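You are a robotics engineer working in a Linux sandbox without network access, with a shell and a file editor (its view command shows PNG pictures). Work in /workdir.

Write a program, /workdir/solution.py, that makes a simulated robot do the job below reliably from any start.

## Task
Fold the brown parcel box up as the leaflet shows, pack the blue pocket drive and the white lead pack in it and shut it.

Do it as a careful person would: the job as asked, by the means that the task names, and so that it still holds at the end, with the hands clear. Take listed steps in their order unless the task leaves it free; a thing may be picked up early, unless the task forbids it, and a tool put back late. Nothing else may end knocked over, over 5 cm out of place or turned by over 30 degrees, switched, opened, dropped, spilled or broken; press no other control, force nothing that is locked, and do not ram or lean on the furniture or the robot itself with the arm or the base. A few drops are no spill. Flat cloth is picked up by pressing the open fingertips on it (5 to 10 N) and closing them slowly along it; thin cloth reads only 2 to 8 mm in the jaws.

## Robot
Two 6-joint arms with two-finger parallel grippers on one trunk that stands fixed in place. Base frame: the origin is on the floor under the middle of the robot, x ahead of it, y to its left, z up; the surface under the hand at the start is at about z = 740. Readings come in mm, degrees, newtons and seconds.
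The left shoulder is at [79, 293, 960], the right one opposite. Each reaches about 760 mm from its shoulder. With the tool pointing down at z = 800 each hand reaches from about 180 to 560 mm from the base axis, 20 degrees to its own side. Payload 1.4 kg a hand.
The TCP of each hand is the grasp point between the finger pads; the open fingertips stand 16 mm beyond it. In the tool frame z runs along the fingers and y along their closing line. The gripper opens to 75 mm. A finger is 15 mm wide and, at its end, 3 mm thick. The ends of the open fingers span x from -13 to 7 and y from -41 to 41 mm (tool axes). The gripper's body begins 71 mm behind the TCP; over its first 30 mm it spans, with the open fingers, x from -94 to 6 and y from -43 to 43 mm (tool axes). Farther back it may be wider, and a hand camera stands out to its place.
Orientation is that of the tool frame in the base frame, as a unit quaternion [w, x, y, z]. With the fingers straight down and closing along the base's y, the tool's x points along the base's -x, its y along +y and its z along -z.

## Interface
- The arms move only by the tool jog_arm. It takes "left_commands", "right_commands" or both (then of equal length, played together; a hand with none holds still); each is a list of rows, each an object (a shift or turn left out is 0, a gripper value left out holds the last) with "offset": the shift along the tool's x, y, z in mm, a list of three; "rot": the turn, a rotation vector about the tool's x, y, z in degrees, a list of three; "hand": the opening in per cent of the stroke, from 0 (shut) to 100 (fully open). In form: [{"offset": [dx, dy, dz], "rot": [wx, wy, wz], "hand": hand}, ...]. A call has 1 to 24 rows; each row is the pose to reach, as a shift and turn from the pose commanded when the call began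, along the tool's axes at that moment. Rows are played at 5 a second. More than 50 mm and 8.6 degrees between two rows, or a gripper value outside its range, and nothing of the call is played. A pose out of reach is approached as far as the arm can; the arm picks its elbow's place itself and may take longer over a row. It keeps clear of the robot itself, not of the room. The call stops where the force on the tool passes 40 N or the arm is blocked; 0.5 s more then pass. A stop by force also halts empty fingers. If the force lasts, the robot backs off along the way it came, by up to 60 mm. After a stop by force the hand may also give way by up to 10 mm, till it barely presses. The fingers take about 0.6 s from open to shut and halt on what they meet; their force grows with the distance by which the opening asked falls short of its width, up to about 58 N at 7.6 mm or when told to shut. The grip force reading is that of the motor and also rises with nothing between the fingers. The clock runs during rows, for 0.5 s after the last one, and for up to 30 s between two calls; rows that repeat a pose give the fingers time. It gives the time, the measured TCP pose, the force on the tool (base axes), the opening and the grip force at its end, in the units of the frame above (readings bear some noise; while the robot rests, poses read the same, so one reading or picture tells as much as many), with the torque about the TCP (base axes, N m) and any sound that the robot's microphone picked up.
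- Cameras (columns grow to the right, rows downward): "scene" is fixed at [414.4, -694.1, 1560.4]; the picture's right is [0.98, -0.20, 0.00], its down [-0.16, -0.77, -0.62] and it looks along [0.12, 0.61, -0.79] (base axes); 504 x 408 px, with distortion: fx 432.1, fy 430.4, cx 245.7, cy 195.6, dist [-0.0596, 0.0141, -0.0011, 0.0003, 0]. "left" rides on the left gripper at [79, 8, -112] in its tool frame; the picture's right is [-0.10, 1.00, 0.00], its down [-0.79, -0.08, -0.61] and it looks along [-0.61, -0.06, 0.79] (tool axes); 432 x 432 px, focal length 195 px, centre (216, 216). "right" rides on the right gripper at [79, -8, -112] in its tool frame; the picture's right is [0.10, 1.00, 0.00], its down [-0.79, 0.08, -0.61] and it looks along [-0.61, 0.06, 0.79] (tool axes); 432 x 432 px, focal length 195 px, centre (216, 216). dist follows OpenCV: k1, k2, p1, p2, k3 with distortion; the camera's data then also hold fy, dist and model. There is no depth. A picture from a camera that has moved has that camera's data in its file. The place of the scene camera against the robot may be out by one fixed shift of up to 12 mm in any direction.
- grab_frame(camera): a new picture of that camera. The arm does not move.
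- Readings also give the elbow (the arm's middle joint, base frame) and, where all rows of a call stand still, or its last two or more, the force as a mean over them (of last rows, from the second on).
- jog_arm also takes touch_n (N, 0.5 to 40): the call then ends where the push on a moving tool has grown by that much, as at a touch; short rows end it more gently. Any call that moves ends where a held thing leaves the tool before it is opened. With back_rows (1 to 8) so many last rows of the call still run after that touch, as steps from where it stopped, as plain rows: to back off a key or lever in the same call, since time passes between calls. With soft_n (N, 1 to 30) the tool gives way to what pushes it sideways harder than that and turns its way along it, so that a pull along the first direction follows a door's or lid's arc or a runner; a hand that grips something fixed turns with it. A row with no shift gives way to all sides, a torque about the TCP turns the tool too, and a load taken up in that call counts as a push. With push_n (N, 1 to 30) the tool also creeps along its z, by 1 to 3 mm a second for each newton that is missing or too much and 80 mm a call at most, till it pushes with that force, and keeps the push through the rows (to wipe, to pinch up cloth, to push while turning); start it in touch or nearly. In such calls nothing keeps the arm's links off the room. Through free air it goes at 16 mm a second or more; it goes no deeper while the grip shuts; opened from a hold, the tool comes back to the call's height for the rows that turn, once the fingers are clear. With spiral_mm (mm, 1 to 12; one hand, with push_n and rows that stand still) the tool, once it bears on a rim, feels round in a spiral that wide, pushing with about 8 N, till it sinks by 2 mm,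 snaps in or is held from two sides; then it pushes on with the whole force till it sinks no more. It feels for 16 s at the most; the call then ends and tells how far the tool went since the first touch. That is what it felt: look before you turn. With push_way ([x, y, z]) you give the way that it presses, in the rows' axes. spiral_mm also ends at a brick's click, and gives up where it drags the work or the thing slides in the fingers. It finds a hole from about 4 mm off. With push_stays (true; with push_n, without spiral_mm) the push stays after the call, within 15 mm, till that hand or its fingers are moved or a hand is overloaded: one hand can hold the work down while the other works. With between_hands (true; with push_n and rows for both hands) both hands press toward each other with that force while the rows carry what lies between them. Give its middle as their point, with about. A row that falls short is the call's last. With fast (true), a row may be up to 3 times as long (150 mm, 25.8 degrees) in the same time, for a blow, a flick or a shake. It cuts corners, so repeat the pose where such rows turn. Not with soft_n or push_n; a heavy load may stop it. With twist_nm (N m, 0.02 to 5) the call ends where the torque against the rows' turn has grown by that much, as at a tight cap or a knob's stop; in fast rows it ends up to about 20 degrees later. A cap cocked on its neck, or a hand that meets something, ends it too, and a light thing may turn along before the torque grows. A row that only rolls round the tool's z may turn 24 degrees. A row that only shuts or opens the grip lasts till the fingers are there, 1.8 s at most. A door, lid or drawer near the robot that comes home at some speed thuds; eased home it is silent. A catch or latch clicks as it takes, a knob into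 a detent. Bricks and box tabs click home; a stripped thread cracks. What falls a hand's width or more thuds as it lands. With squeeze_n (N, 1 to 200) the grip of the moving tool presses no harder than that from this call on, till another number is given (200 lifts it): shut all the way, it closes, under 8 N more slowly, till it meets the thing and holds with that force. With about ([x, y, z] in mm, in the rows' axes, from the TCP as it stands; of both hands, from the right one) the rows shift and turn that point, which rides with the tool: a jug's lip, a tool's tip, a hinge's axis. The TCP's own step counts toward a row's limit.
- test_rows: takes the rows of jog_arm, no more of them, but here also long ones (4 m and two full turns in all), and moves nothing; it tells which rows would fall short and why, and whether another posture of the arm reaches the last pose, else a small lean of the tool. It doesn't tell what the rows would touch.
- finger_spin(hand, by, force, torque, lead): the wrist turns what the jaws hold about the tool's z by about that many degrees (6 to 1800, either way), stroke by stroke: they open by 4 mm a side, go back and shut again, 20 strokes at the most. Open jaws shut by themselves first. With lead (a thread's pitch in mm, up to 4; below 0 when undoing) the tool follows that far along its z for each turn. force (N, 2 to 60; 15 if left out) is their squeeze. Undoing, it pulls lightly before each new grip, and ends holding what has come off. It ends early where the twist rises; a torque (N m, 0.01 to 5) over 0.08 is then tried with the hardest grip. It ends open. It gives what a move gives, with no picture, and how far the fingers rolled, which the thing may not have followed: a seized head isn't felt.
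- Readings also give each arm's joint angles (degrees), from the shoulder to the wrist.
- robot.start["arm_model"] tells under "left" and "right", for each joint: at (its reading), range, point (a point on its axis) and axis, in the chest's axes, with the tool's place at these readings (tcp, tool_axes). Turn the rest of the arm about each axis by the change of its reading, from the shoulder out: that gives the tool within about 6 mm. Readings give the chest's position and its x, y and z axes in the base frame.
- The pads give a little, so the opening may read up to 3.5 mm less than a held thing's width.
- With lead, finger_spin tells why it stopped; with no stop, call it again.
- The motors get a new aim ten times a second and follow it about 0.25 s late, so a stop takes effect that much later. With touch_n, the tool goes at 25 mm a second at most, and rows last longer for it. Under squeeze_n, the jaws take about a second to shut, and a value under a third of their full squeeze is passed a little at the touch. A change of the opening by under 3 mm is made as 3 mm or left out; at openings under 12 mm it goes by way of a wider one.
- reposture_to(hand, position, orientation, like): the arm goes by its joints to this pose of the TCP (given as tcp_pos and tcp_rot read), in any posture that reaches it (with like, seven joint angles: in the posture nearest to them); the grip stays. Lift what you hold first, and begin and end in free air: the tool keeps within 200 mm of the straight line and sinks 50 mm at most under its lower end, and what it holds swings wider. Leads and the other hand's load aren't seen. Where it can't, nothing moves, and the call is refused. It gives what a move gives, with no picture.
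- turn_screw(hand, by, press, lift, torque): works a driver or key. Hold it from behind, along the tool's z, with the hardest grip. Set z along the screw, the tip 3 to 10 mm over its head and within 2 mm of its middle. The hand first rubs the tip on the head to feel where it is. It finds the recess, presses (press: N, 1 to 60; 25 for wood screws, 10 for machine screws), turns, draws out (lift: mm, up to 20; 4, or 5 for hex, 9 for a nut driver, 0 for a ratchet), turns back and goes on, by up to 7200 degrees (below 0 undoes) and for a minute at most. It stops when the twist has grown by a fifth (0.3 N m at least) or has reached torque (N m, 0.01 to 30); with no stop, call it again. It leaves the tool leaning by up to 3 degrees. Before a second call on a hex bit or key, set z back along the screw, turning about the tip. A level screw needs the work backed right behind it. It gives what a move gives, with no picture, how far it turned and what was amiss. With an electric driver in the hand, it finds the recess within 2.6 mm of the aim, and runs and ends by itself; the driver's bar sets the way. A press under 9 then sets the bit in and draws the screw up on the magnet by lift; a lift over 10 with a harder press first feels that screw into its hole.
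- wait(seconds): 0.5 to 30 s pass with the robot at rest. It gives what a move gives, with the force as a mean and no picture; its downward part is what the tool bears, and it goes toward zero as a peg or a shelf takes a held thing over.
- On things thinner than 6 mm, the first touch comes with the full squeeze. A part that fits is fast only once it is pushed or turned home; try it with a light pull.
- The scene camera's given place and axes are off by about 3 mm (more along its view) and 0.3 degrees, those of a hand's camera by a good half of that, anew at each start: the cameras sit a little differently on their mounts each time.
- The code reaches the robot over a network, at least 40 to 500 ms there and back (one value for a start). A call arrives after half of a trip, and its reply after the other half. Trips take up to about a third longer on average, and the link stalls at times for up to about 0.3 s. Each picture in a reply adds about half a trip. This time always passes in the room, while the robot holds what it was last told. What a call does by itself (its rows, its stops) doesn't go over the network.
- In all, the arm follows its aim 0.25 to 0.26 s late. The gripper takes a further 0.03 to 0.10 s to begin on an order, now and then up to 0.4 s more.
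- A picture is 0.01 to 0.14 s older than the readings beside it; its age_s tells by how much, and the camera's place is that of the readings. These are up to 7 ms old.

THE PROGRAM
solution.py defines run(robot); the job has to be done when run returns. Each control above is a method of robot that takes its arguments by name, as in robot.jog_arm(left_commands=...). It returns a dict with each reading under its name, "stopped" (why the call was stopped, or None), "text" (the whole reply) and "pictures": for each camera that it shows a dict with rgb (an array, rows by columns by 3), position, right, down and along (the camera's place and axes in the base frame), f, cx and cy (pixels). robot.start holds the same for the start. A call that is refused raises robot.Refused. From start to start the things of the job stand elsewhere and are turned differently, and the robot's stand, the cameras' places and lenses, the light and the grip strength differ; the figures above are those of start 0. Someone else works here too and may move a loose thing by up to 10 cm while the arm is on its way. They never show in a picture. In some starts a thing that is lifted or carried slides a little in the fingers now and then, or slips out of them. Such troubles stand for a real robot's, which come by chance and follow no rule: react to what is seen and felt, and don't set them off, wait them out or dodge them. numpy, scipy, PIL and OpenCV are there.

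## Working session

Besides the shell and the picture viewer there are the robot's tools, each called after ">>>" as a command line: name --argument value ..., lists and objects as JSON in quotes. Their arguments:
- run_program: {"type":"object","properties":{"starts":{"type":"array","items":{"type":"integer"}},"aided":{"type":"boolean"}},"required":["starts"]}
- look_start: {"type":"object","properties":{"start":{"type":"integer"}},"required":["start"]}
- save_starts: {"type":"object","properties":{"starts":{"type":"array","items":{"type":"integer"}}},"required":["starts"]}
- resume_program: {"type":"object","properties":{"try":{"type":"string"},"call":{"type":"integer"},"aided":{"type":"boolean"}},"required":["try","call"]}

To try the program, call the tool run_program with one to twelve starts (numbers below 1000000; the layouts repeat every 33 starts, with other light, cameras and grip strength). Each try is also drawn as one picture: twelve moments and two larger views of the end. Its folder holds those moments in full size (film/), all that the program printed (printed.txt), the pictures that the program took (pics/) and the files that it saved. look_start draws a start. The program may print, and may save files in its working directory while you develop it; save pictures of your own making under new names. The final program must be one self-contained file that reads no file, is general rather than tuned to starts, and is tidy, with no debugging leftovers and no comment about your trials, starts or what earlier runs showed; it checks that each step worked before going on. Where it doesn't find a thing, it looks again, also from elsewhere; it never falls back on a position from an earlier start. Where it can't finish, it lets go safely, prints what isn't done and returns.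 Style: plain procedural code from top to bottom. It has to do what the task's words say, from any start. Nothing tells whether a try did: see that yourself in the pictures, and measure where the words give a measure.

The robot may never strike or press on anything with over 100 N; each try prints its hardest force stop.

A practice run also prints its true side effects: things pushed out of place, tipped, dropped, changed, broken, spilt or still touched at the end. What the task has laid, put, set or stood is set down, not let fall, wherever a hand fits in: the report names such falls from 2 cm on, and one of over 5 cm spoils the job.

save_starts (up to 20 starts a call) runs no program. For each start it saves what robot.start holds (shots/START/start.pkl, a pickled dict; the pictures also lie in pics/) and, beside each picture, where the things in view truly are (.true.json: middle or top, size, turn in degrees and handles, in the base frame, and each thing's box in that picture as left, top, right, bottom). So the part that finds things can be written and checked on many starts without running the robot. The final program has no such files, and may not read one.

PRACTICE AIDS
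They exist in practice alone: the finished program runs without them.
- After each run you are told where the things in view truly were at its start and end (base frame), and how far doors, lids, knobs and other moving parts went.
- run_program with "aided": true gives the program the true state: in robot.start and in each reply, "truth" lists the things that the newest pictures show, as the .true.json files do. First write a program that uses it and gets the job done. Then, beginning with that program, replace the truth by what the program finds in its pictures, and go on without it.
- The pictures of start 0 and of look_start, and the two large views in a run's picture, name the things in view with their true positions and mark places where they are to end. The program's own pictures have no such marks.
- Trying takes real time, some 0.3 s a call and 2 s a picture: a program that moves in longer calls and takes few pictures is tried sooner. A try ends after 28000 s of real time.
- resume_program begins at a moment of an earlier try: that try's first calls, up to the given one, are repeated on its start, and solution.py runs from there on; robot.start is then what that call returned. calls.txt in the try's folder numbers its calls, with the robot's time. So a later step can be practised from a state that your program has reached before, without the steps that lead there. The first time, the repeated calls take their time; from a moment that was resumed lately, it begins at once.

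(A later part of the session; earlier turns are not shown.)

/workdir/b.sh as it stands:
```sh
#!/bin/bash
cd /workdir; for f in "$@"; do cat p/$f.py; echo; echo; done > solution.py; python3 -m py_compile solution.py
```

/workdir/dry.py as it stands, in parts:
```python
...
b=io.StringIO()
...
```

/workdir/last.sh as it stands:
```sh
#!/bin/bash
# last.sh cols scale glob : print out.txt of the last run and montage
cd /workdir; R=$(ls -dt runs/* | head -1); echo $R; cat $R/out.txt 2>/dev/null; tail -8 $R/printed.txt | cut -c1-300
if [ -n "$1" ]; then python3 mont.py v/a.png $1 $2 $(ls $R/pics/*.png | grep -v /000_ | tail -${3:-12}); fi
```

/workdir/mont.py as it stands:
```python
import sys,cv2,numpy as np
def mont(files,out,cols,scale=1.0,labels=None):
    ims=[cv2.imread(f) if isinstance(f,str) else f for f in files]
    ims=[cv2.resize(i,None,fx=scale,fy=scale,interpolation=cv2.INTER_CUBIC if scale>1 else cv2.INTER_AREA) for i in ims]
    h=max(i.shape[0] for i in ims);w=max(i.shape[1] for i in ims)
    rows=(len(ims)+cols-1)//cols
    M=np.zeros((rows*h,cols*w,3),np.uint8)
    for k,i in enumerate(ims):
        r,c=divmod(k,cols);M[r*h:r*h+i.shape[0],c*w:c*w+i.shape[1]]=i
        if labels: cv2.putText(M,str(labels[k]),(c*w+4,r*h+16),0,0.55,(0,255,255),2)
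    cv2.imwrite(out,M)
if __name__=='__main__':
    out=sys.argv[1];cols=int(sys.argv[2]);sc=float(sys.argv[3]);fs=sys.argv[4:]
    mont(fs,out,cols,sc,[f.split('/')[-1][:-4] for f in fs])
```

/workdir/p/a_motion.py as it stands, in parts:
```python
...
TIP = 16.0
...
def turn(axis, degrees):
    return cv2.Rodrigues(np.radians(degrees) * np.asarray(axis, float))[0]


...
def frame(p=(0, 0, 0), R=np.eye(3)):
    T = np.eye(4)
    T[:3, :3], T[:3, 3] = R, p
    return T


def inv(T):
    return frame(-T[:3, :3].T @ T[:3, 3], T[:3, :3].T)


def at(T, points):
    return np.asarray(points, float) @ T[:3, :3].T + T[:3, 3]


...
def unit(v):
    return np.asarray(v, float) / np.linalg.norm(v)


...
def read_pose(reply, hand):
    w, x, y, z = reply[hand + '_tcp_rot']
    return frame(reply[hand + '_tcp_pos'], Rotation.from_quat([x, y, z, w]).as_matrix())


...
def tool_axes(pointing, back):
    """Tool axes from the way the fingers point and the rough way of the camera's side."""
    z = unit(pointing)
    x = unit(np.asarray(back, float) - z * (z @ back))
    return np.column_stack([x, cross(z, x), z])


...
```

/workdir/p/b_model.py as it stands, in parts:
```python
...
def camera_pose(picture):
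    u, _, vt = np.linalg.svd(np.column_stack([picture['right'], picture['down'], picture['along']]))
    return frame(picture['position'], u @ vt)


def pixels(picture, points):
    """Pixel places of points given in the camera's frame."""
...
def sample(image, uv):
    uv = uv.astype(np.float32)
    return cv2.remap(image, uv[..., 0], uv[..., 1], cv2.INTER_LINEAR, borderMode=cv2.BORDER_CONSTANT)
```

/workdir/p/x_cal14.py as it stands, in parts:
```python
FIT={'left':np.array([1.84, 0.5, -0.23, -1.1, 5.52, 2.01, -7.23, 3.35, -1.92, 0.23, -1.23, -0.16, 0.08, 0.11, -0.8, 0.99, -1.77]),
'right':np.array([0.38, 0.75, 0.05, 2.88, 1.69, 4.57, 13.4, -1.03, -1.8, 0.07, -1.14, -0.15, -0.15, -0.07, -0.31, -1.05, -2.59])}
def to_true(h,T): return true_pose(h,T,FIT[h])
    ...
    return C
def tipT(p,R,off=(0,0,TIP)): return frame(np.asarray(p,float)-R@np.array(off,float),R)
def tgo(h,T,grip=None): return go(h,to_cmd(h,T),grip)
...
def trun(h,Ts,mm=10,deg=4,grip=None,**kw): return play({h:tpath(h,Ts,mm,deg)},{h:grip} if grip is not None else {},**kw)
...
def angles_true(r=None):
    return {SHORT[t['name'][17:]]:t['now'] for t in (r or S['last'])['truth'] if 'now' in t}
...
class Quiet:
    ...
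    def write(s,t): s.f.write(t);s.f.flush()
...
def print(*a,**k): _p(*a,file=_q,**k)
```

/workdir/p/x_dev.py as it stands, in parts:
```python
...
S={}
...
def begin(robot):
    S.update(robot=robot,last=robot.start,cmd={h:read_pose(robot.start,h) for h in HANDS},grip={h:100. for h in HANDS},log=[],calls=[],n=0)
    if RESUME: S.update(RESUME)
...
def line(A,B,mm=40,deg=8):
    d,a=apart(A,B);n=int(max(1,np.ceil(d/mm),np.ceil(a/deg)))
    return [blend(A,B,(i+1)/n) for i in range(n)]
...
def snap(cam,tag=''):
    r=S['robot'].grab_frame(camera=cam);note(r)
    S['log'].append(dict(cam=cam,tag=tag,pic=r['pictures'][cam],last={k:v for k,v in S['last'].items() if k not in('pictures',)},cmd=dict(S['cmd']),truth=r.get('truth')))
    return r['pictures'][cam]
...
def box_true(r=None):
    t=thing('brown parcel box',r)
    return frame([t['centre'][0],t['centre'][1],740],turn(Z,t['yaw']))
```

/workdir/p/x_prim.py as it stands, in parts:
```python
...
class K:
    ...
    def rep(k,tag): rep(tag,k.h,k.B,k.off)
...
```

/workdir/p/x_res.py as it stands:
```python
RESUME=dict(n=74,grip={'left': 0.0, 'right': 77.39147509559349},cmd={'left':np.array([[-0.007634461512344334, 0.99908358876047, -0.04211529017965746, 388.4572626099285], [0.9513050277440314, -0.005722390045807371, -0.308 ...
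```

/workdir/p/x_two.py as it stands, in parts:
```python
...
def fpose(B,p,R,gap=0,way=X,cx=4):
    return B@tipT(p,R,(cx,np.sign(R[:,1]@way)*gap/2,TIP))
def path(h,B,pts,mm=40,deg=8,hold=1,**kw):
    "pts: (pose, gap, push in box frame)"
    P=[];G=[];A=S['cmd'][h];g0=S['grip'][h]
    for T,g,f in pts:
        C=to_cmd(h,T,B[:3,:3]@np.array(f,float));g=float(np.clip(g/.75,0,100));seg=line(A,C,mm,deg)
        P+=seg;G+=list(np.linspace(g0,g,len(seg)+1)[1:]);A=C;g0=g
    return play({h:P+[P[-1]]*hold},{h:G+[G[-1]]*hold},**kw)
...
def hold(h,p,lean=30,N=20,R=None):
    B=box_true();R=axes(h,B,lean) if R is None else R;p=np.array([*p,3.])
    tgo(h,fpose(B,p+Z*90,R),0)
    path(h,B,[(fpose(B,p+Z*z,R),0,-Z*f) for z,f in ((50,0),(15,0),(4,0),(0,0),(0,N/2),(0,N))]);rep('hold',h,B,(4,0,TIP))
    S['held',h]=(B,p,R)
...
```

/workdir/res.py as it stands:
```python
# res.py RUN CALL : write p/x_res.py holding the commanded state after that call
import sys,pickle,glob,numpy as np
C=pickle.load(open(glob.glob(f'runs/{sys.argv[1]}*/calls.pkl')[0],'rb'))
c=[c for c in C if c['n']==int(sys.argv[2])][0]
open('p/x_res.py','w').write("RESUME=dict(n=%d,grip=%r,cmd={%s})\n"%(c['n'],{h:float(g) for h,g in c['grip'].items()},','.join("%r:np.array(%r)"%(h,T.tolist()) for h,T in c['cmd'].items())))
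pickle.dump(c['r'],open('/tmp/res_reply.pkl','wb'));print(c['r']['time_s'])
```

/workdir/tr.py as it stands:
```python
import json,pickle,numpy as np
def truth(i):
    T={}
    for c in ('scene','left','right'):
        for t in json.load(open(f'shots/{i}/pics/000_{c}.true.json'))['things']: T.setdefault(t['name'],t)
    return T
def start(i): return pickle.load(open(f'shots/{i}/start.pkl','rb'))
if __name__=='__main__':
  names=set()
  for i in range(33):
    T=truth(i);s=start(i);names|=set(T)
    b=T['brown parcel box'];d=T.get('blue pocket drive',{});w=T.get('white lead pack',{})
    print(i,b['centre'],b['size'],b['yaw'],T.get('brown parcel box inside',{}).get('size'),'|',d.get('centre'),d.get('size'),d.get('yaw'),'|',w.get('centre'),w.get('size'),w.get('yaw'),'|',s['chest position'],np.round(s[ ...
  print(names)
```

```bash
cd /workdir && ./last.sh 3 1.5 5 | cut -c1-280
```

```text
runs/020_start14
80 clamp l tip [ 88.3 -57.7  22.3] cmd [101.7 -74.9  11.8] F [-1.   1.8 12.6] gap 2.2 (403.0, -83.0, 742.0, 177.0, 0) {'fear+': 7.0, 'side+': 84.1, 'bear-': 12.2, 'bear+': 6.3, 'inner': 1.2, 'side-': 88.0}
83 ear50 r tip [ 72.3 115.1  27.9] cmd [ 67.  113.7  29.5] F [2.6 0.8 2. ] gap 38.5 (403.0, -83.0, 742.0, 177.0, 0) {'bear+': 40.7, 'fear+': 7.0, 'side+': 84.1, 'inner': 1.2, 'bear-': 12.1, 'side-': 88.0}
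84 ear95 r tip [50.1 83.3 29.2] cmd [48.6 81.1 29.7] F [0.5 1.4 1.4] gap 60.5 (404.0, -82.0, 742.0, 177.0, 0) {'bear+': 96.5, 'fear+': 7.0, 'side+': 84.1, 'inner': 1.2, 'bear-': 12.1, 'side-': 88.0}
85 ear r tip [69.8 55.2 27. ] cmd [64.7 48.2 27.9] F [-2.2  8.4  6.6] gap 28.1 (403.0, -83.0, 742.0, 177.0, 0) {'bear+': 147.9, 'fear+': 7.0, 'side+': 84.2, 'inner': 1.2, 'bear-': 12.1, 'side-': 88.0}
   want [64.6 48.1 28. ] 25.638566210482495
86 back r tip [ 59.9 109.   77.1] cmd [ 59.1 107.6  77.9] F [-0.5 -0.4 -1.4] gap 50.9 (403.0, -83.0, 742.0, 176.0, 0) {'fear+': 7.0, 'side+': 84.0, 'bear+': 74.5, 'inner': 1.2, 'bear-': 12.1, 'side-': 88.0}
92 clamp r tip [87.8 57.6 24. ] cmd [101.7  70.6  16.7] F [ 1.4 -1.4 10.3] gap 2.2 (403.0, -83.0, 742.0, 176.0, 0) {'bear+': 74.5, 'side+': 83.6, 'inner': 1.2, 'fear+': 7.0, 'bear-': 12.1, 'side-': 87.9}
95 ear50 l tip [  73.1 -114.1   28.8] cmd [  67.1 -112.8   30. ] F [ 3.7 -2.2  0.5] gap 38.7 (404.0, -84.0, 742.0, 176.0, 0) {'bear+': 74.5, 'fear+': 40.6, 'side+': 83.5, 'inner': 1.2, 'bear-': 12.1, 'side-': 87.9}
96 ear95 l tip [ 49.6 -82.4  29.8] cmd [ 48.3 -79.5  30.5] F [-1.2 -0.8 -0.9] gap 60.3 (404.0, -85.0, 742.0, 175.0, 0) {'fear+': 96.3, 'bear+': 74.5, 'side+': 83.5, 'inner': 1.2, 'bear-': 12.1, 'side-': 87.9}
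97 ear l tip [ 67.1 -54.7  28.4] cmd [ 64.6 -48.   28. ] F [-2.8 -5.5  3. ] gap 27.5 (403.0, -85.0, 741.0, 176.0, 0) {'fear+': 142.9, 'bear+': 74.5, 'side+': 83.6, 'inner': 1.2, 'bear-': 12.1, 'side-': 87.9}
   want [ 64.6 -48.1  28. ] 25.638566210482495
98 back l tip [  60.9 -107.9   75.7] cmd [  59.  -107.4   78. ] F [-0.2 -0.  -0.4] gap 50.9 (403.0, -85.0, 741.0, 176.0, 0) {'bear+': 74.5, 'side+': 83.5, 'fear+': 72.5, 'inner': 1.2, 'bear-': 12.1, 'side-': 87.9}
104 clamp l tip [-85.  -61.3  21.7] cmd [-76.8 -76.6   4.4] F [-4.6  2.1 16.6] gap 2.2 (404.0, -84.0, 742.0, 176.0, 0) {'side-': 86.0, 'bear+': 74.5, 'inner': 1.2, 'bear-': 12.1, 'fear+': 72.4, 'side+': 82.5}
107 ear50 r tip [-72.2 115.3  28.6] cmd [-66.2 114.7  28.2] F [-2.9  0.3  0. ] gap 38.3 (404.0, -84.0, 742.0, 176.0, 0) {'bear-': 36.4, 'side-': 86.1, 'inner': 1.2, 'fear+': 72.4, 'bear+': 74.4, 'side+': 82.5}
108 ear95 r tip [-50.   84.1  28.4] cmd [-50.2  81.1  29.4] F [2.3 2.  0.6] gap 60.1 (404.0, -84.0, 742.0, 175.0, 0) {'bear-': 95.6, 'side-': 86.1, 'inner': 1.2, 'bear+': 74.4, 'fear+': 72.4, 'side+': 82.5}
109 ear r tip [-60.4  50.9  27. ] cmd [-62.8  48.2  27.9] F [-5.4 -1.1 -2.6] gap 30.2 (404.0, -84.0, 742.0, 176.0, 0) {'bear-': 142.4, 'side-': 86.1, 'inner': 1.2, 'bear+': 74.4, 'fear+': 72.4, 'side+': 82.5}
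   want [-63.   48.1  28. ] 25.638566210482495
110 back r tip [-56.7 107.1  77.8] cmd [-57.1 107.5  78. ] F [-5.1 -1.2 -2.7] gap 51.5 (405.0, -85.0, 742.0, 176.0, 0) {'side-': 86.0, 'bear-': 74.8, 'inner': 1.2, 'fear+': 72.4, 'bear+': 74.4, 'side+': 82.4}
116 clamp r tip [-86.1  57.   23.5] cmd [-82.9  64.9  13.8] F [ 1.1  1.  14. ] gap 2.2 (405.0, -85.0, 741.0, 176.0, 0) {'bear-': 74.8, 'side-': 84.2, 'fear+': 72.3, 'inner': 1.2, 'bear+': 74.4, 'side+': 82.4}
119 ear50 l tip [ -76.  -113.6   28.5] cmd [ -68.2 -114.3   28.1] F [-5.8  1.8 -0.4] gap 38.5 (405.0, -85.0, 741.0, 176.0, 0) {'bear-': 74.8, 'fear-': 37.9, 'side-': 84.2, 'inner': 1.1, 'bear+': 74.4, 'fear+': 72.3, 'side+': 82.4}
120 ear95 l tip [-53.1 -82.2  31. ] cmd [-51.7 -80.1  30.7] F [ 3.2 -3.1 -0.4] gap 60.1 (405.0, -85.0, 741.0, 176.0, 0) {'bear-': 74.8, 'fear-': 96.3, 'side-': 84.3, 'inner': 1.1, 'fear+': 72.3, 'bear+': 74.4, 'side+': 82.4}
121 ear l tip [-63.8 -49.7  25.9] cmd [-64.5 -48.   28. ] F [-2.5  0.9  0.4] gap 30.4 (405.0, -85.0, 741.0, 176.0, 0) {'fear-': 145.3, 'bear-': 74.8, 'side-': 84.2, 'inner': 1.1, 'fear+': 72.3, 'bear+': 74.4, 'side+': 82.4}
   want [-64.6 -48.1  28. ] 25.638566210482495
122 back l tip [ -57.8 -108.6   75.7] cmd [ -58.8 -107.4   78. ] F [ 1.3 -0.6 -1.9] gap 51.8 (405.0, -85.0, 741.0, 176.0, 0) {'bear-': 74.8, 'side-': 84.2, 'fear-': 75.2, 'inner': 1.1, 'bear+': 74.4, 'fear+': 72.3, 'side+': 82.4}
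  UNREACH left [ -17.   26.  128.   -4.   59. -124.] -9.137461269657493
  unreachable left [ -19.   27.  126.   -3.   54. -127.] -9.137461269657493
  !! 581.3 'left hand out of reach, approached as far as the arm can: row 1 (row 1: joint 6 at its end (1 is at the shoulder); short by 3.0 mm and 7.0 degrees)']
```

View /workdir/v/a.png

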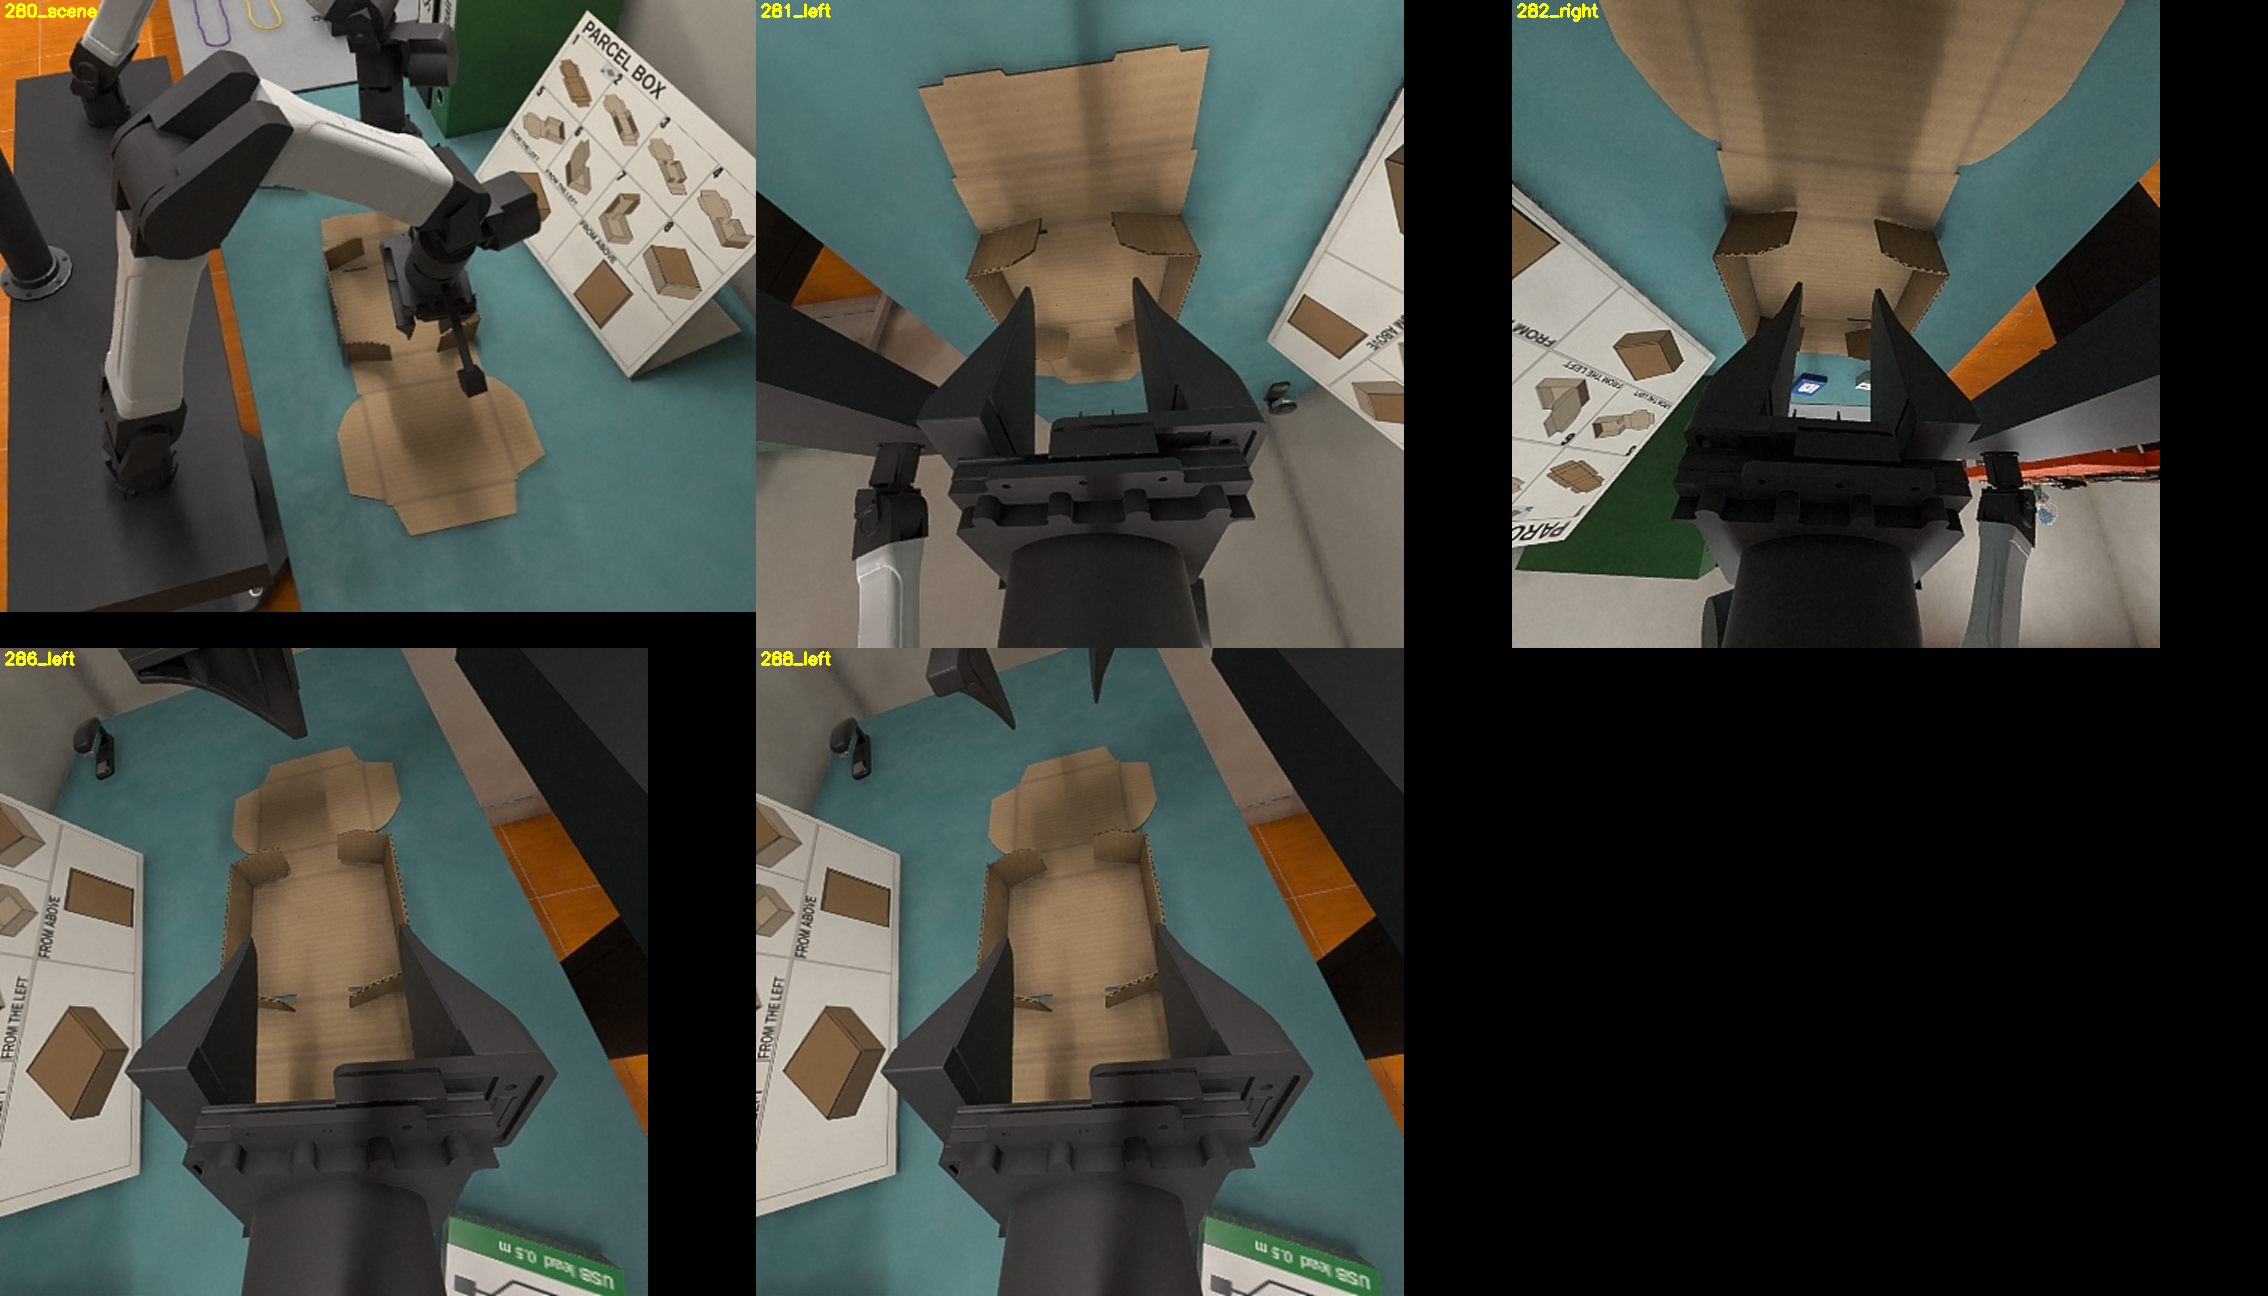

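```bash
cd /workdir
cat > shape.py <<'E'
import pickle,numpy as np,cv2
exec(open('p/a_motion.py').read());exec(open('p/b_model.py').read());exec(open('p/x_cal14.py').read().split('def tipT')[0])
L=[l for l in pickle.load(open('runs/020_start14/log.pkl','rb')) if l['tag']=='shape']
out=[]
for k,l in enumerate(L):
    T=read_pose(l['last'],'left');x=FIT['left'];C=to_true('left',T)@inv(T)@camera_pose(l['pic'])@frame(x[14:17],turn(x[11:14],1))
    R=to_true('right',read_pose(l['last'],'right'))
    u,v=np.meshgrid(np.arange(-100,60,.25),np.arange(-90,30,.25))
    e=at(inv(R),C[:3,3]);print(e)
    P=np.stack([u,np.sign(e[1])*37.5+0*u,v],-1) if k==0 else np.stack([0*u,u+20,v],-1)
    im=sample(np.ascontiguousarray(l['pic']['rgb']),pixels(l['pic'],at(inv(C)@R,P)));im=(255*(im/255.)**.6).astype(np.uint8)
    for a in range(0,640,40): cv2.line(im,(a,0),(a,480),(255,255,0),1) if a%80==0 else 0;cv2.putText(im,str(a//4-100+20*k),(a,478),0,.35,(255,0,0)) if a%80==0 else 0
    for a in range(24,480,80): cv2.line(im,(0,a),(640,a),(255,255,0),1);cv2.putText(im,str(16-(a//4-90)),(0,a),0,.35,(255,0,0))
    out.append(im)
cv2.imwrite('v/a.png',np.hstack(out)[...,::-1])
E
python3 shape.py
```

```text
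[  12.97299421  327.12151885 -127.62904522]
[-326.883495     16.7735762  -130.27490467]
```

View /workdir/v/a.png

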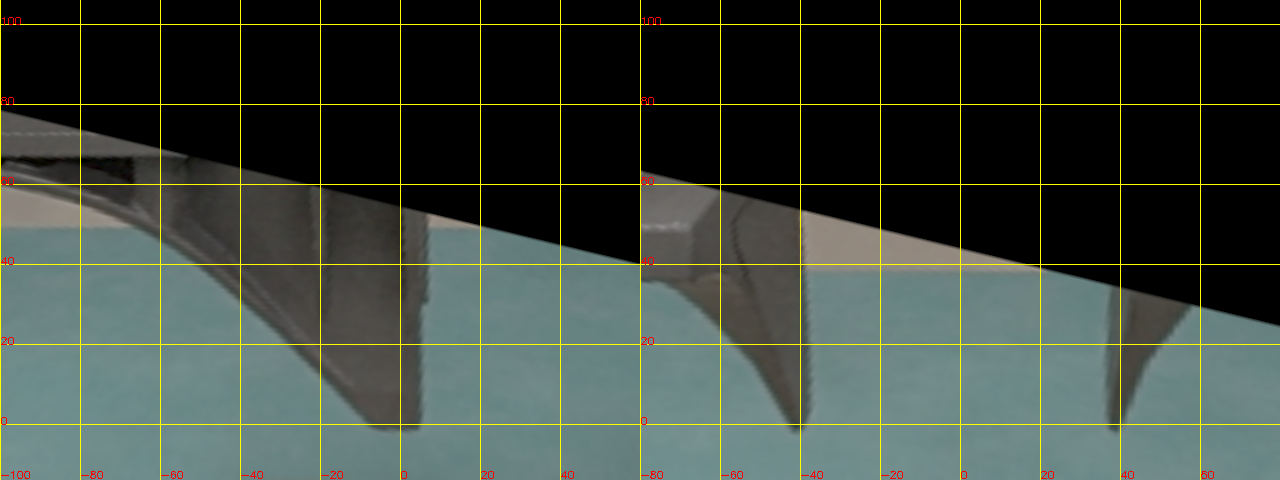

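```bash
cd /workdir
cat > p/x_front.py <<'E'
def ydir(t): return np.array([0,-np.cos(np.radians(t)),np.sin(np.radians(t))])
def chainpt(a1,a2,s):
    t=a1+2*a2;h1=np.array([0,-81.6,1.5]);h2=h1+49*ydir(a1);h3=h2+6.7*ydir(a1+a2)
    return h1,(h2+h3)/2,h3+s*ydir(t)+1.5*ydir(t-90),t
def moment(a): return .0068*min(a,9+.44*(a-9))
def statics(p,h1,h2,m1,m2):
    A=np.array([[(p-h)[2],-(p-h)[1]] for h in (h1,h2)])/1000
    w=.004;f=np.linalg.solve(A.T@A+w*w*np.eye(2),A.T@[m1,m2]);return np.array([0,*f])
def faxes(lean): return turn(X,lean)@tool_axes(-Z,X)
def front_lift(h,x=8):
    B=box_true();R=faxes(12);e=np.array([x,-184,0.]);P=lambda p:fpose(B,p,R,75,-Y,-2);off=(-2,np.sign(R[:,1]@-Y)*37.5,TIP)
    tgo(h,P(e-Y*9+Z*60),100)
    path(h,B,[(P(e-Y*9+Z*z),75,-Z*f) for z,f in ((20,0),(5,0),(0,3))]);rep('down',h,B,off)
    path(h,B,[(P(e),75,-Z*3+Y*f) for f in (0,3,6)],hold=2);rep('edge',h,B,off)
    pts=[]
    for a in (0,1,2,4,7,10,14,18,22,26,30):
        p=chainpt(a,a/3,46.7)[2];pts.append((P(p+X*x),75,Y*(5 if a<12 else 4)+Z*min(a/4,1.5)))
    path(h,B,pts);rep('lifted',h,B,off)
    path(h,B,[(P(p+X*x-Y*d+Z*z),75,O) for d,z in ((5,-5),(25,-20),(45,-25))]);rep('free',h,B,off)
def front_roll(h,x=8):
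    B=box_true();a0=angles_true()['front'];pts=[]
    def pt(a1,a2,lean,s=32,gap=None,k=1):
        h1,h2,p,t=chainpt(a1,a2,s);c=p
        if t<90: c=chainpt(a1,a2,46.7)[2];p=c-Z*14
        f=statics(c,h1,h2,moment(a1)*min(1,(a1-a0)/20),moment(a2))*k
        p=p+X*x-Y*(3 if t<120 else 0);p[2]=max(p[2],5)
        if gap is None: gap=0
        elif gap=='wall':
            gap=(p[1]+83.1)/np.cos(np.radians(lean));f=f*[0,0,1]
        return fpose(B,p,faxes(lean),gap,Y,-2),gap,f
    def rp(tag):
        off=(-2,np.sign(faxes(0)[:,1]@Y)*S['grip'][h]*.375,TIP);rep(tag,h,B,off);print('    want',at(inv(B)@pts[-1][0],off).round(1),round(pts[-1][1],1),pts[-1][2].round(1))
    T=pt(a0,1,25)[0];sh=lambda v:frame(B[:3,:3]@v)
    tgo(h,sh(-Y*15+Z*30)@T,0);path(h,B,[(sh(-Y*12)@T,0,O)])
    pts=[pt(a,a/3.,25) for a in np.linspace(a0,54,9)];path(h,B,pts);rp('t90')
    pts=[pt(a,b,25) for a,b in zip(np.linspace(60,88,7),np.linspace(20,32,7))];path(h,B,pts);rp('t150')
    pts=[pt(90,b,25,gap=g) for b,g in ((35,15),(38,30),(41,45),(44,55),(47,55),(50,55))];path(h,B,pts);rp('t190')
    pts=[pt(90,b,l,gap='wall') for b,l in zip(np.linspace(52,68,6),np.linspace(25,15,6))];path(h,B,pts,squeeze_n=30);rp('t226')
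    pts=[pt(90,b,l,s,gap='wall') for b,l,s in zip(np.linspace(71,90,8),np.linspace(13,0,8),np.linspace(33,38,8))];path(h,B,pts,hold=3);rp('t270')
    path(h,B,[(pts[-1][0],0,O)],hold=4,squeeze_n=50);rp('squeeze');print(S['last']['text'][-400:])
    path(h,B,[(pts[-1][0],30,O)],hold=2);rp('open')
    path(h,B,[(sh(Z*70)@pts[-1][0],30,O)]);rp('up')
E
cat > p/e9.py <<'E'
def run(robot):
    begin(robot);L,R='left','right'
    hold(R,(0,55))
    front_lift(L);front_roll(L);snap('scene');snap('left');snap('right')
E
python3 - <<'E'
import pickle
C=pickle.load(open('/workdir/runs/020_start14/calls.pkl','rb'));print([(c['n'],c['r'].get('time_s')) for c in C[-12:]])
E
tail -12 runs/020_start14/calls.txt
```

```text
[(123, 566.8), (124, 568.4), (125, 570.0), (126, None), (127, None), (128, None), (129, 574.7), (130, 580.3), (131, 581.3), (132, None), (133, 585.1), (134, None)]
229 566.8 s jog_arm
230 568.4 s jog_arm
231 570.0 s jog_arm
232 570.3 s grab_frame
233 570.7 s grab_frame
234 571.1 s grab_frame
235 574.7 s jog_arm
236 580.3 s jog_arm
237 581.3 s jog_arm
238 581.6 s grab_frame
239 585.1 s jog_arm
240 585.4 s grab_frame
```

```bash
cd /workdir && python3 res.py 020 125
./b.sh a_motion b_model x_dev x_res x_cal14 x_prim x_two x_front e9 x_end; python3 dry.py 14 | tail -20; grep -n "UNREACH\|unreach\|Trace\|Error\|want" /tmp/dry/out.txt | head -20
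```

```text
570.0
 0
dry: calls 21 time 34
7:    want [   8.  -117.    79.5] 0 [0.  2.5 0.1]
9:    want [  8.  -52.4  72.6] 0 [ 0.   3.2 -2.3]
11:    want [  8.  -44.7  50.7] 55 [ 0.   2.1 -5.4]
13:    want [  8.  -52.1  31. ] 32.1 [ 0.   0.  -9.5]
15:    want [  8.  -73.4  12.5] 9.7 [  0.   -0.  -34.3]
17:    want [  8.  -78.2  12.5] 9.7 [  0.   -0.  -34.3]
20:    want [  8.  -63.2  12.5] 9.7 [  0.   -0.  -34.3]
22:    want [  8.  -63.2  12.5] 9.7 [  0.   -0.  -34.3]
```

```bash
cd /workdir && sed -i 's|f=f\*\[0,0,1\]|f=Z*moment(a2)/s*1000*np.cos(np.radians(t))|' p/x_front.py
./b.sh a_motion b_model x_dev x_res x_cal14 x_prim x_two x_front e9 x_end; python3 dry.py 14 | tail -20; grep -n "UNREACH\|unreach\|Trace\|Error" /tmp/dry/out.txt | head -20
```

```text
 0
dry: calls 21 time 34
```

>>> resume_program --try "020_start14" --call 231 --aided true

```text
start 14: the program ran to its end; ended at 609 s after 20 calls; force stops 0; side effects: carton is still touched; picture: runs/021_start14/film.png
truly, at the start (base frame, mm): brown parcel box middle [457.0, -95.0, 741.0], turned -170.0 degrees; blue pocket drive middle [451.0, 251.0, 748.0], turned 68.0 degrees; brown parcel box inside top [458.0, -97.0, 743.0], turned -170.0 degrees; white lead pack middle [299.0, 215.0, 750.0], turned -19.0 degrees; brown parcel box right side middle [350.0, -114.0, 741.0], turned to 0.0 degrees (shut 90.0, open 0.0); brown parcel box right front ear middle [332.0, -8.0, 741.0], turned to -0.0 degrees (shut 90.0, open 0.0); brown parcel box front wall middle [439.0, 9.0, 741.0], turned to -0.0 degrees (shut 90.0, open 0.0); brown parcel box right back ear middle [368.0, -218.0, 741.0], turned to 0.0 degrees (shut 90.0, open 0.0); brown parcel box wall top middle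 [435.0, 37.0, 741.0], turned to -0.0 degrees (shut 90.0, open 0.0); brown parcel box inner wall middle [430.0, 64.0, 741.0], turned to 0.0 degrees (shut 90.0, open 0.0); brown parcel box back wall middle [475.0, -200.0, 741.0], turned to -0.0 degrees (shut 90.0, open 0.0); brown parcel box left side middle [565.0, -77.0, 741.0], turned to 0.0 degrees (shut 90.0, open 0.0); brown parcel box left front ear middle [546.0, 29.0, 741.0], turned to -0.0 degrees (shut 90.0, open 0.0); brown parcel box right lid wing middle [396.0, -320.0, 741.0], turned to 0.0 degrees (shut 90.0, open 0.0); brown parcel box left back ear middle [582.0, -181.0, 741.0], turned to 0.0 degrees (shut 90.0, open 0.0); brown parcel box lid middle [493.0, -300.0, 741.0], turned to 0.0 degrees (shut 90.0, open 0.0)
truly, at the end (base frame, mm): brown parcel box middle [405.0, -85.0, 741.0], turned 176.0 degrees; blue pocket drive middle [451.0, 251.0, 748.0], turned 68.0 degrees; brown parcel box inside top [405.0, -87.0, 743.0], turned 176.0 degrees; white lead pack middle [299.0, 215.0, 750.0], turned -19.0 degrees; brown parcel box back wall middle [398.0, -191.0, 741.0], turned to 0.2 degrees (shut 90.0, open 0.0); brown parcel box left back ear middle [460.0, -174.0, 769.0], turned to 74.7 degrees (shut 90.0, open 0.0); brown parcel box right back ear middle [338.0, -167.0, 770.0], turned to 74.4 degrees (shut 90.0, open 0.0); brown parcel box right front ear middle [351.0, 6.0, 770.0], turned to 72.4 degrees (shut 90.0, open 0.0); brown parcel box front wall middle [412.0, 20.0, 747.0], turned to 12.3 degrees (shut 90.0, open 0.0); brown parcel box left front ear middle [469.0, -4.0, 769.0], turned to 75.2 degrees (shut 90.0, open 0.0); brown parcel box wall top middle [414.0, 48.0, 753.0],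 turned to 0.2 degrees (shut 90.0, open 0.0); brown parcel box left side middle [492.0, -91.0, 766.0], turned to 83.6 degrees (shut 90.0, open 0.0); brown parcel box right side middle [318.0, -79.0, 766.0], turned to 81.5 degrees (shut 90.0, open 0.0); brown parcel box inner wall middle [416.0, 74.0, 759.0], turned to -0.2 degrees (shut 90.0, open 0.0); brown parcel box lid middle [392.0, -292.0, 742.0], turned to -0.2 degrees (shut 90.0, open 0.0); brown parcel box right lid wing middle [293.0, -289.0, 742.0], turned to 0.4 degrees (shut 90.0, open 0.0)
truly, parts that move: brown parcel box right side turns from 90 (shut) to 0 (open) degrees: 0 at the start, 0 to 84.2 on the way, 81.5 at the end; brown parcel box right front ear turns from 90 (shut) to 0 (open) degrees: -0 at the start, -0 to 142.9 on the way, 72.4 at the end; brown parcel box front wall turns from 90 (shut) to 0 (open) degrees: -0 at the start, -0 to 32.1 on the way, 12.3 at the end; brown parcel box right back ear turns from 90 (shut) to 0 (open) degrees: 0 at the start, 0 to 147.9 on the way, 74.4 at the end; brown parcel box wall top turns from 90 (shut) to 0 (open) degrees: -0 at the start, -0.7 to 9.8 on the way, 0.2 at the end; brown parcel box inner wall turns from 90 (shut) to 0 (open) degrees: 0 at the start, -0.2 to 8.5 on the way, -0.2 at the end; brown parcel box back wall turns from 90 (shut) to 0 (open) degrees: -0 at the start, -0.1 to 0.3 on the way, 0.2 at the end; brown parcel box left side turns from 90 (shut) to 0 (open) degrees: 0 at the start, 0 to 88.1 on the way, 83.6 at the end
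```

```bash
cd /workdir && ./last.sh 3 1.2 3 | cut -c1-300
```

```text
runs/021_start14
127 hold r tip [ 2.3 58.8  0.1] cmd [ 17.9  79.7 -12.5] F [ 2.   0.3 24. ] gap 0.0 (405.0, -85.0, 741.0, 176.0, 0) {'bear-': 74.8, 'bear+': 74.4, 'side-': 84.1, 'side+': 82.4, 'fear-': 75.2, 'fear+': 72.3, 'inner': 1.1}
129 down l tip [   7.8 -195.    -0.4] cmd [   7.6 -195.5   -2.4] F [ 2.6 -1.4  7. ] gap 74.5 (405.0, -85.0, 741.0, 176.0, 0) {'inner': 1.1, 'bear-': 74.8, 'bear+': 74.4, 'fear+': 72.3, 'fear-': 75.2, 'side-': 84.1, 'side+': 82.4}
130 edge l tip [   7.7 -181.5    0.1] cmd [   3.4 -164.    -0.2] F [ 3.  -6.7  4.2] gap 75.1 (405.0, -85.0, 741.0, 176.0, 0) {'inner': 1.1, 'bear-': 74.8, 'bear+': 74.4, 'fear+': 72.3, 'fear-': 75.2, 'side-': 84.1, 'side+': 82.4}
131 lifted l tip [   7.6 -157.    66.1] cmd [   5.6 -143.7   68. ] F [ 2.7 -4.6  0.1] gap 75.1 (405.0, -85.0, 741.0, 176.0, 0) {'inner': 8.5, 'top': 9.8, 'bear-': 74.8, 'bear+': 74.4, 'front': 32.1, 'fear+': 72.5, 'fear-': 75.5, 'side-': 83.6, 'side+': 81.5}
132 free l tip [   6.8 -205.6   39.1] cmd [   8.  -205.2   40.1] F [-3.1  1.6 -0.6] gap 74.9 (405.0, -85.0, 741.0, 176.0, 0) {'bear-': 74.8, 'bear+': 74.4, 'front': 9.4, 'fear+': 72.4, 'side-': 83.6, 'side+': 81.5, 'fear-': 75.2}
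135 t90 l tip [   7.1 -109.9   82.3] cmd [   7.  -109.3   83.1] F [ 2.9 -2.3  0.1] gap 0.0 (405.0, -85.0, 741.0, 176.0, 0) {'bear-': 74.8, 'bear+': 74.4, 'fear+': 72.4, 'front': 12.3, 'fear-': 75.2, 'side-': 83.6, 'side+': 81.5}
    want [   8.  -117.    79.5] 0 [0.  2.5 0.1]
136 t150 l tip [  6.4 -46.6  72.7] cmd [  6.4 -45.3  73.5] F [ 4.  -2.6 -0.3] gap 0.0 (405.0, -85.0, 741.0, 176.0, 0) {'bear-': 74.8, 'bear+': 74.4, 'fear+': 72.4, 'fear-': 75.2, 'front': 12.3, 'side-': 83.6, 'side+': 81.5}
    want [  8.  -52.4  72.6] 0 [ 0.   3.2 -2.3]
137 t190 l tip [  8.6 -45.4  45.8] cmd [  7.4 -45.7  44.8] F [ 0.9 -0.2  2.5] gap 55.4 (405.0, -85.0, 741.0, 176.0, 0) {'front': 12.3, 'fear+': 72.4, 'bear-': 74.8, 'bear+': 74.4, 'fear-': 75.2, 'side-': 83.6, 'side+': 81.5}
    want [  8.  -44.7  50.7] 55 [ 0.   2.1 -5.4]
138 t226 l tip [  7.9 -58.3  23.1] cmd [  7.9 -57.7  24.2] F [ 2.8 -2.   0.3] gap 31.3 (405.0, -85.0, 741.0, 176.0, 0) {'front': 12.3, 'fear+': 72.4, 'bear-': 74.8, 'bear+': 74.4, 'fear-': 75.2, 'side-': 83.6, 'side+': 81.5}
    want [  8.  -52.1  31. ] 32.1 [-0.  -0.  -5.2]
139 t270 l tip [  8.1 -73.4  12.8] cmd [  8.2 -73.   12.6] F [0.1 0.1 0.8] gap 8.8 (405.0, -85.0, 741.0, 176.0, 0) {'front': 12.3, 'fear+': 72.4, 'bear-': 74.7, 'bear+': 74.4, 'fear-': 75.2, 'side-': 83.6, 'side+': 81.5}
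    want [  8.  -73.4  12.5] 9.7 [-0. -0. -0.]
140 squeeze l tip [  9.2 -79.2  11.3] cmd [  8.2 -77.9  12.6] F [-0.4  1.2 -0.8] gap 0.0 (405.0, -85.0, 741.0, 176.0, 0) {'front': 12.3, 'fear+': 72.4, 'bear-': 74.7, 'bear+': 74.4, 'fear-': 75.2, 'side-': 83.6, 'side+': 81.5}
    want [  8.  -78.2  12.5] 9.7 [-0. -0. -0.]
1.9]
right_mean force: [-0.65, -0.29, 22.84]
right_moment: [-0.1, 0.22, -0.03]
right_finger_gap: 0.0
right_grasp_force: 39.5
right_joint angles: [18.5, 31.8, 0.0, 120.0, 13.1, 60.8, -68.4]
right_elbow: [211.1, -249.1, 1184.1]
left joints allow a turn about the tool's z of: [40.0, -80.0]
chest position: [-0.4, 0.1, 960.2]
chest axes: [[1.0, 0.0, 0.0003], [0.0, 1.0, -0.0001], [-0.0003, 0.0001, 1.0]]
141 open l tip [  8.7 -63.6  12.1] cmd [  8.2 -62.9  12.6] F [ 0.6 -1.4 -0.8] gap 30.1 (405.0, -85.0, 741.0, 176.0, 0) {'front': 12.3, 'fear+': 72.4, 'bear-': 74.7, 'bear+': 74.4, 'fear-': 75.2, 'side-': 83.6, 'side+': 81.5}
    want [  8.  -63.2  12.5] 9.7 [-0. -0. -0.]
142 up l tip [  9.7 -63.3  80.5] cmd [  8.2 -62.9  82.6] F [ 7.7 -5.7 -1. ] gap 30.1 (405.0, -85.0, 741.0, 176.0, 0) {'bear-': 74.7, 'bear+': 74.4, 'fear+': 72.4, 'front': 12.3, 'fear-': 75.2, 'side-': 83.6, 'side+': 81.5}
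    want [  8.  -63.2  12.5] 9.7 [-0. -0. -0.]
```

View /workdir/v/a.png

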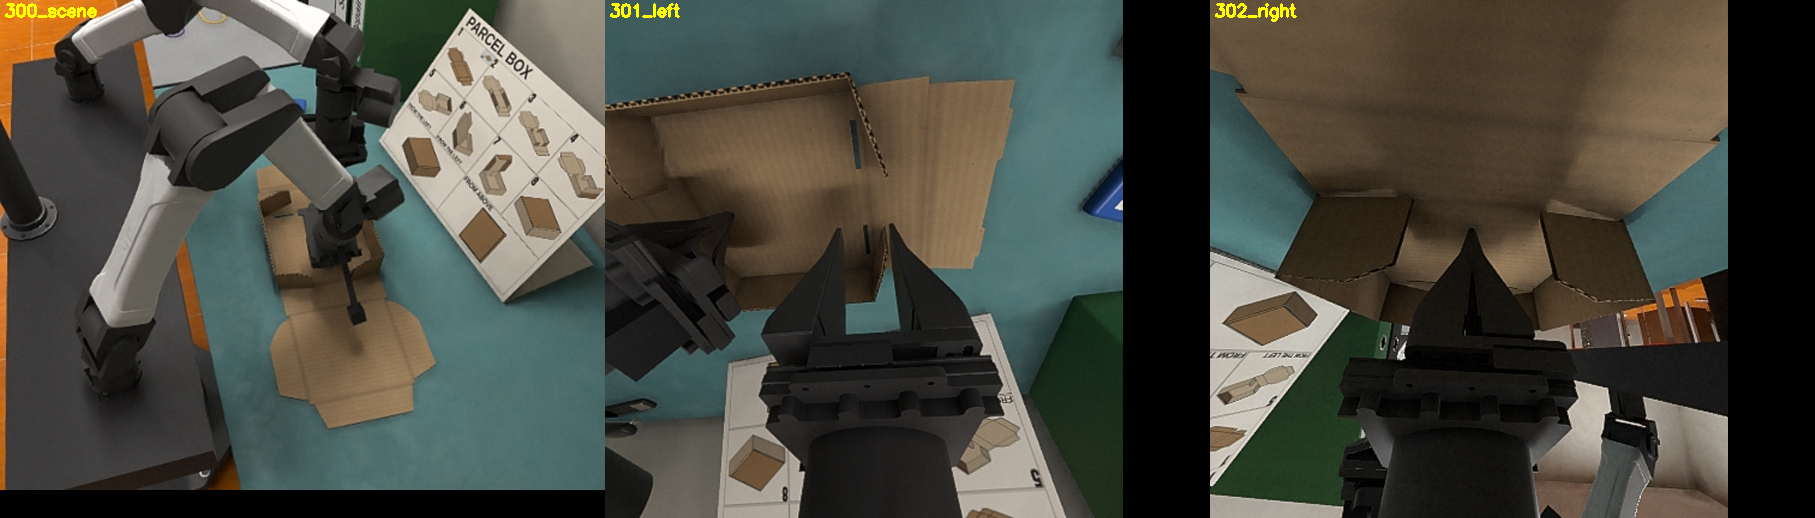

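```bash
cd /workdir && python3 - <<'E'
s=open('/workdir/p/x_front.py').read()
s=s.replace("        p=p+X*x-Y*(3 if t<120 else 0)","        f=f+unit(h1-c)*np.interp(t,[60,110],[4,0])*k\n        p=p+X*x-Y*(np.interp(t,[90,120],[2,0]))")
s=s.replace("pts=[pt(a,a/3.,25) for a in np.linspace(a0,54,9)]","pts=[pt(a0,0,25)]*2+[pt(a,max(0,a-a0)/2.4,25) for a in np.linspace(a0,54,11)]")
open('/workdir/p/x_front.py','w').write(s)
E
cat > p/e9.py <<'E'
def run(robot):
    begin(robot);L,R='left','right'
    trun(L,[frame(Z*20)@to_true(L,S['cmd'][L])])
    front_roll(L);snap('scene');snap('left');snap('right')
E
cat > rs.sh <<'E'
#!/bin/bash
# rs.sh RUN n : write x_res for my call number n, print the try's call number to resume at
cd /workdir; t=$(python3 res.py $1 $2); grep " $t s" runs/$1*/calls.txt
E
cat > bd.sh <<'E'
#!/bin/bash
# bd.sh parts : dev build + dry run
cd /workdir; ./b.sh a_motion b_model x_dev x_res x_cal14 x_prim x_two x_front "$@" x_end; python3 dry.py 14 | tail -8; grep -n "UNREACH\|unreach\|Trace\|Error" /tmp/dry/out.txt | head
E
chmod +x rs.sh bd.sh; ./rs.sh 021 132; ./bd.sh e9
```

```text
238 585.5 s jog_arm
 0
dry: calls 15 time 21
```

>>> resume_program --try "021_start14" --call 238 --aided true

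```text
start 14: the program ran to its end; ended at 613 s after 14 calls; force stops 0; side effects: carton is still touched; picture: runs/022_start14/film.png
truly, at the start (base frame, mm): brown parcel box middle [457.0, -95.0, 741.0], turned -170.0 degrees; blue pocket drive middle [451.0, 251.0, 748.0], turned 68.0 degrees; brown parcel box inside top [458.0, -97.0, 743.0], turned -170.0 degrees; white lead pack middle [299.0, 215.0, 750.0], turned -19.0 degrees; brown parcel box right side middle [350.0, -114.0, 741.0], turned to 0.0 degrees (shut 90.0, open 0.0); brown parcel box right front ear middle [332.0, -8.0, 741.0], turned to -0.0 degrees (shut 90.0, open 0.0); brown parcel box front wall middle [439.0, 9.0, 741.0], turned to -0.0 degrees (shut 90.0, open 0.0); brown parcel box right back ear middle [368.0, -218.0, 741.0], turned to 0.0 degrees (shut 90.0, open 0.0); brown parcel box wall top middle [435.0, 37.0, 741.0], turned to -0.0 degrees (shut 90.0, open 0.0); brown parcel box inner wall middle [430.0, 64.0, 741.0], turned to 0.0 degrees (shut 90.0, open 0.0); brown parcel box back wall middle [475.0, -200.0, 741.0], turned to -0.0 degrees (shut 90.0, open 0.0); brown parcel box left side middle [565.0, -77.0, 741.0], turned to 0.0 degrees (shut 90.0, open 0.0); brown parcel box left front ear middle [546.0, 29.0, 741.0], turned to -0.0 degrees (shut 90.0, open 0.0); brown parcel box right lid wing middle [396.0, -320.0, 741.0], turned to 0.0 degrees (shut 90.0, open 0.0); brown parcel box left back ear middle [582.0, -181.0, 741.0], turned to 0.0 degrees (shut 90.0, open 0.0); brown parcel box lid middle [493.0, -300.0, 741.0], turned to 0.0 degrees (shut 90.0, open 0.0)
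truly, at the end (base frame, mm): brown parcel box middle [405.0, -86.0, 741.0], turned 176.0 degrees; blue pocket drive middle [451.0, 251.0, 748.0], turned 68.0 degrees; brown parcel box inside top [405.0, -87.0, 743.0], turned 176.0 degrees; white lead pack middle [299.0, 215.0, 750.0], turned -19.0 degrees; brown parcel box inner wall middle [411.0, 12.0, 803.0], turned to 69.6 degrees (shut 90.0, open 0.0); brown parcel box back wall middle [398.0, -192.0, 742.0], turned to 0.4 degrees (shut 90.0, open 0.0); brown parcel box left back ear middle [458.0, -175.0, 767.0], turned to 74.7 degrees (shut 90.0, open 0.0); brown parcel box wall top middle [413.0, 28.0, 783.0], turned to 14.2 degrees (shut 90.0, open 0.0); brown parcel box right back ear middle [338.0, -167.0, 769.0], turned to 74.3 degrees (shut 90.0, open 0.0); brown parcel box front wall middle [411.0, 11.0, 761.0], turned to 51.3 degrees (shut 90.0, open 0.0); brown parcel box right front ear middle [352.0, 1.0, 770.0], turned to 81.0 degrees (shut 90.0, open 0.0); brown parcel box left front ear middle [466.0, -9.0, 767.0], turned to 85.6 degrees (shut 90.0, open 0.0); brown parcel box left side middle [490.0, -91.0, 766.0], turned to 87.9 degrees (shut 90.0, open 0.0); brown parcel box right side middle [318.0, -80.0, 766.0], turned to 82.0 degrees (shut 90.0, open 0.0); brown parcel box lid middle [392.0, -292.0, 742.0], turned to -0.4 degrees (shut 90.0, open 0.0); brown parcel box right lid wing middle [293.0, -289.0, 742.0], turned to 0.4 degrees (shut 90.0, open 0.0)
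truly, parts that move: brown parcel box right side turns from 90 (shut) to 0 (open) degrees: 0 at the start, 0 to 87.9 on the way, 82 at the end; brown parcel box right front ear turns from 90 (shut) to 0 (open) degrees: -0 at the start, -0 to 116 on the way, 81 at the end; brown parcel box front wall turns from 90 (shut) to 0 (open) degrees: -0 at the start, -0 to 94.7 on the way, 51.3 at the end; brown parcel box right back ear turns from 90 (shut) to 0 (open) degrees: 0 at the start, 0 to 74.4 on the way, 74.3 at the end; brown parcel box wall top turns from 90 (shut) to 0 (open) degrees: -0 at the start, -0.7 to 54.3 on the way, 14.2 at the end; brown parcel box inner wall turns from 90 (shut) to 0 (open) degrees: 0 at the start, 0 to 128 on the way, 69.6 at the end; brown parcel box back wall turns from 90 (shut) to 0 (open) degrees: -0 at the start, -0 to 0.4 on the way, 0.4 at the end; brown parcel box left side turns from 90 (shut) to 0 (open) degrees: 0 at the start, 0 to 89.3 on the way, 87.9 at the end
```

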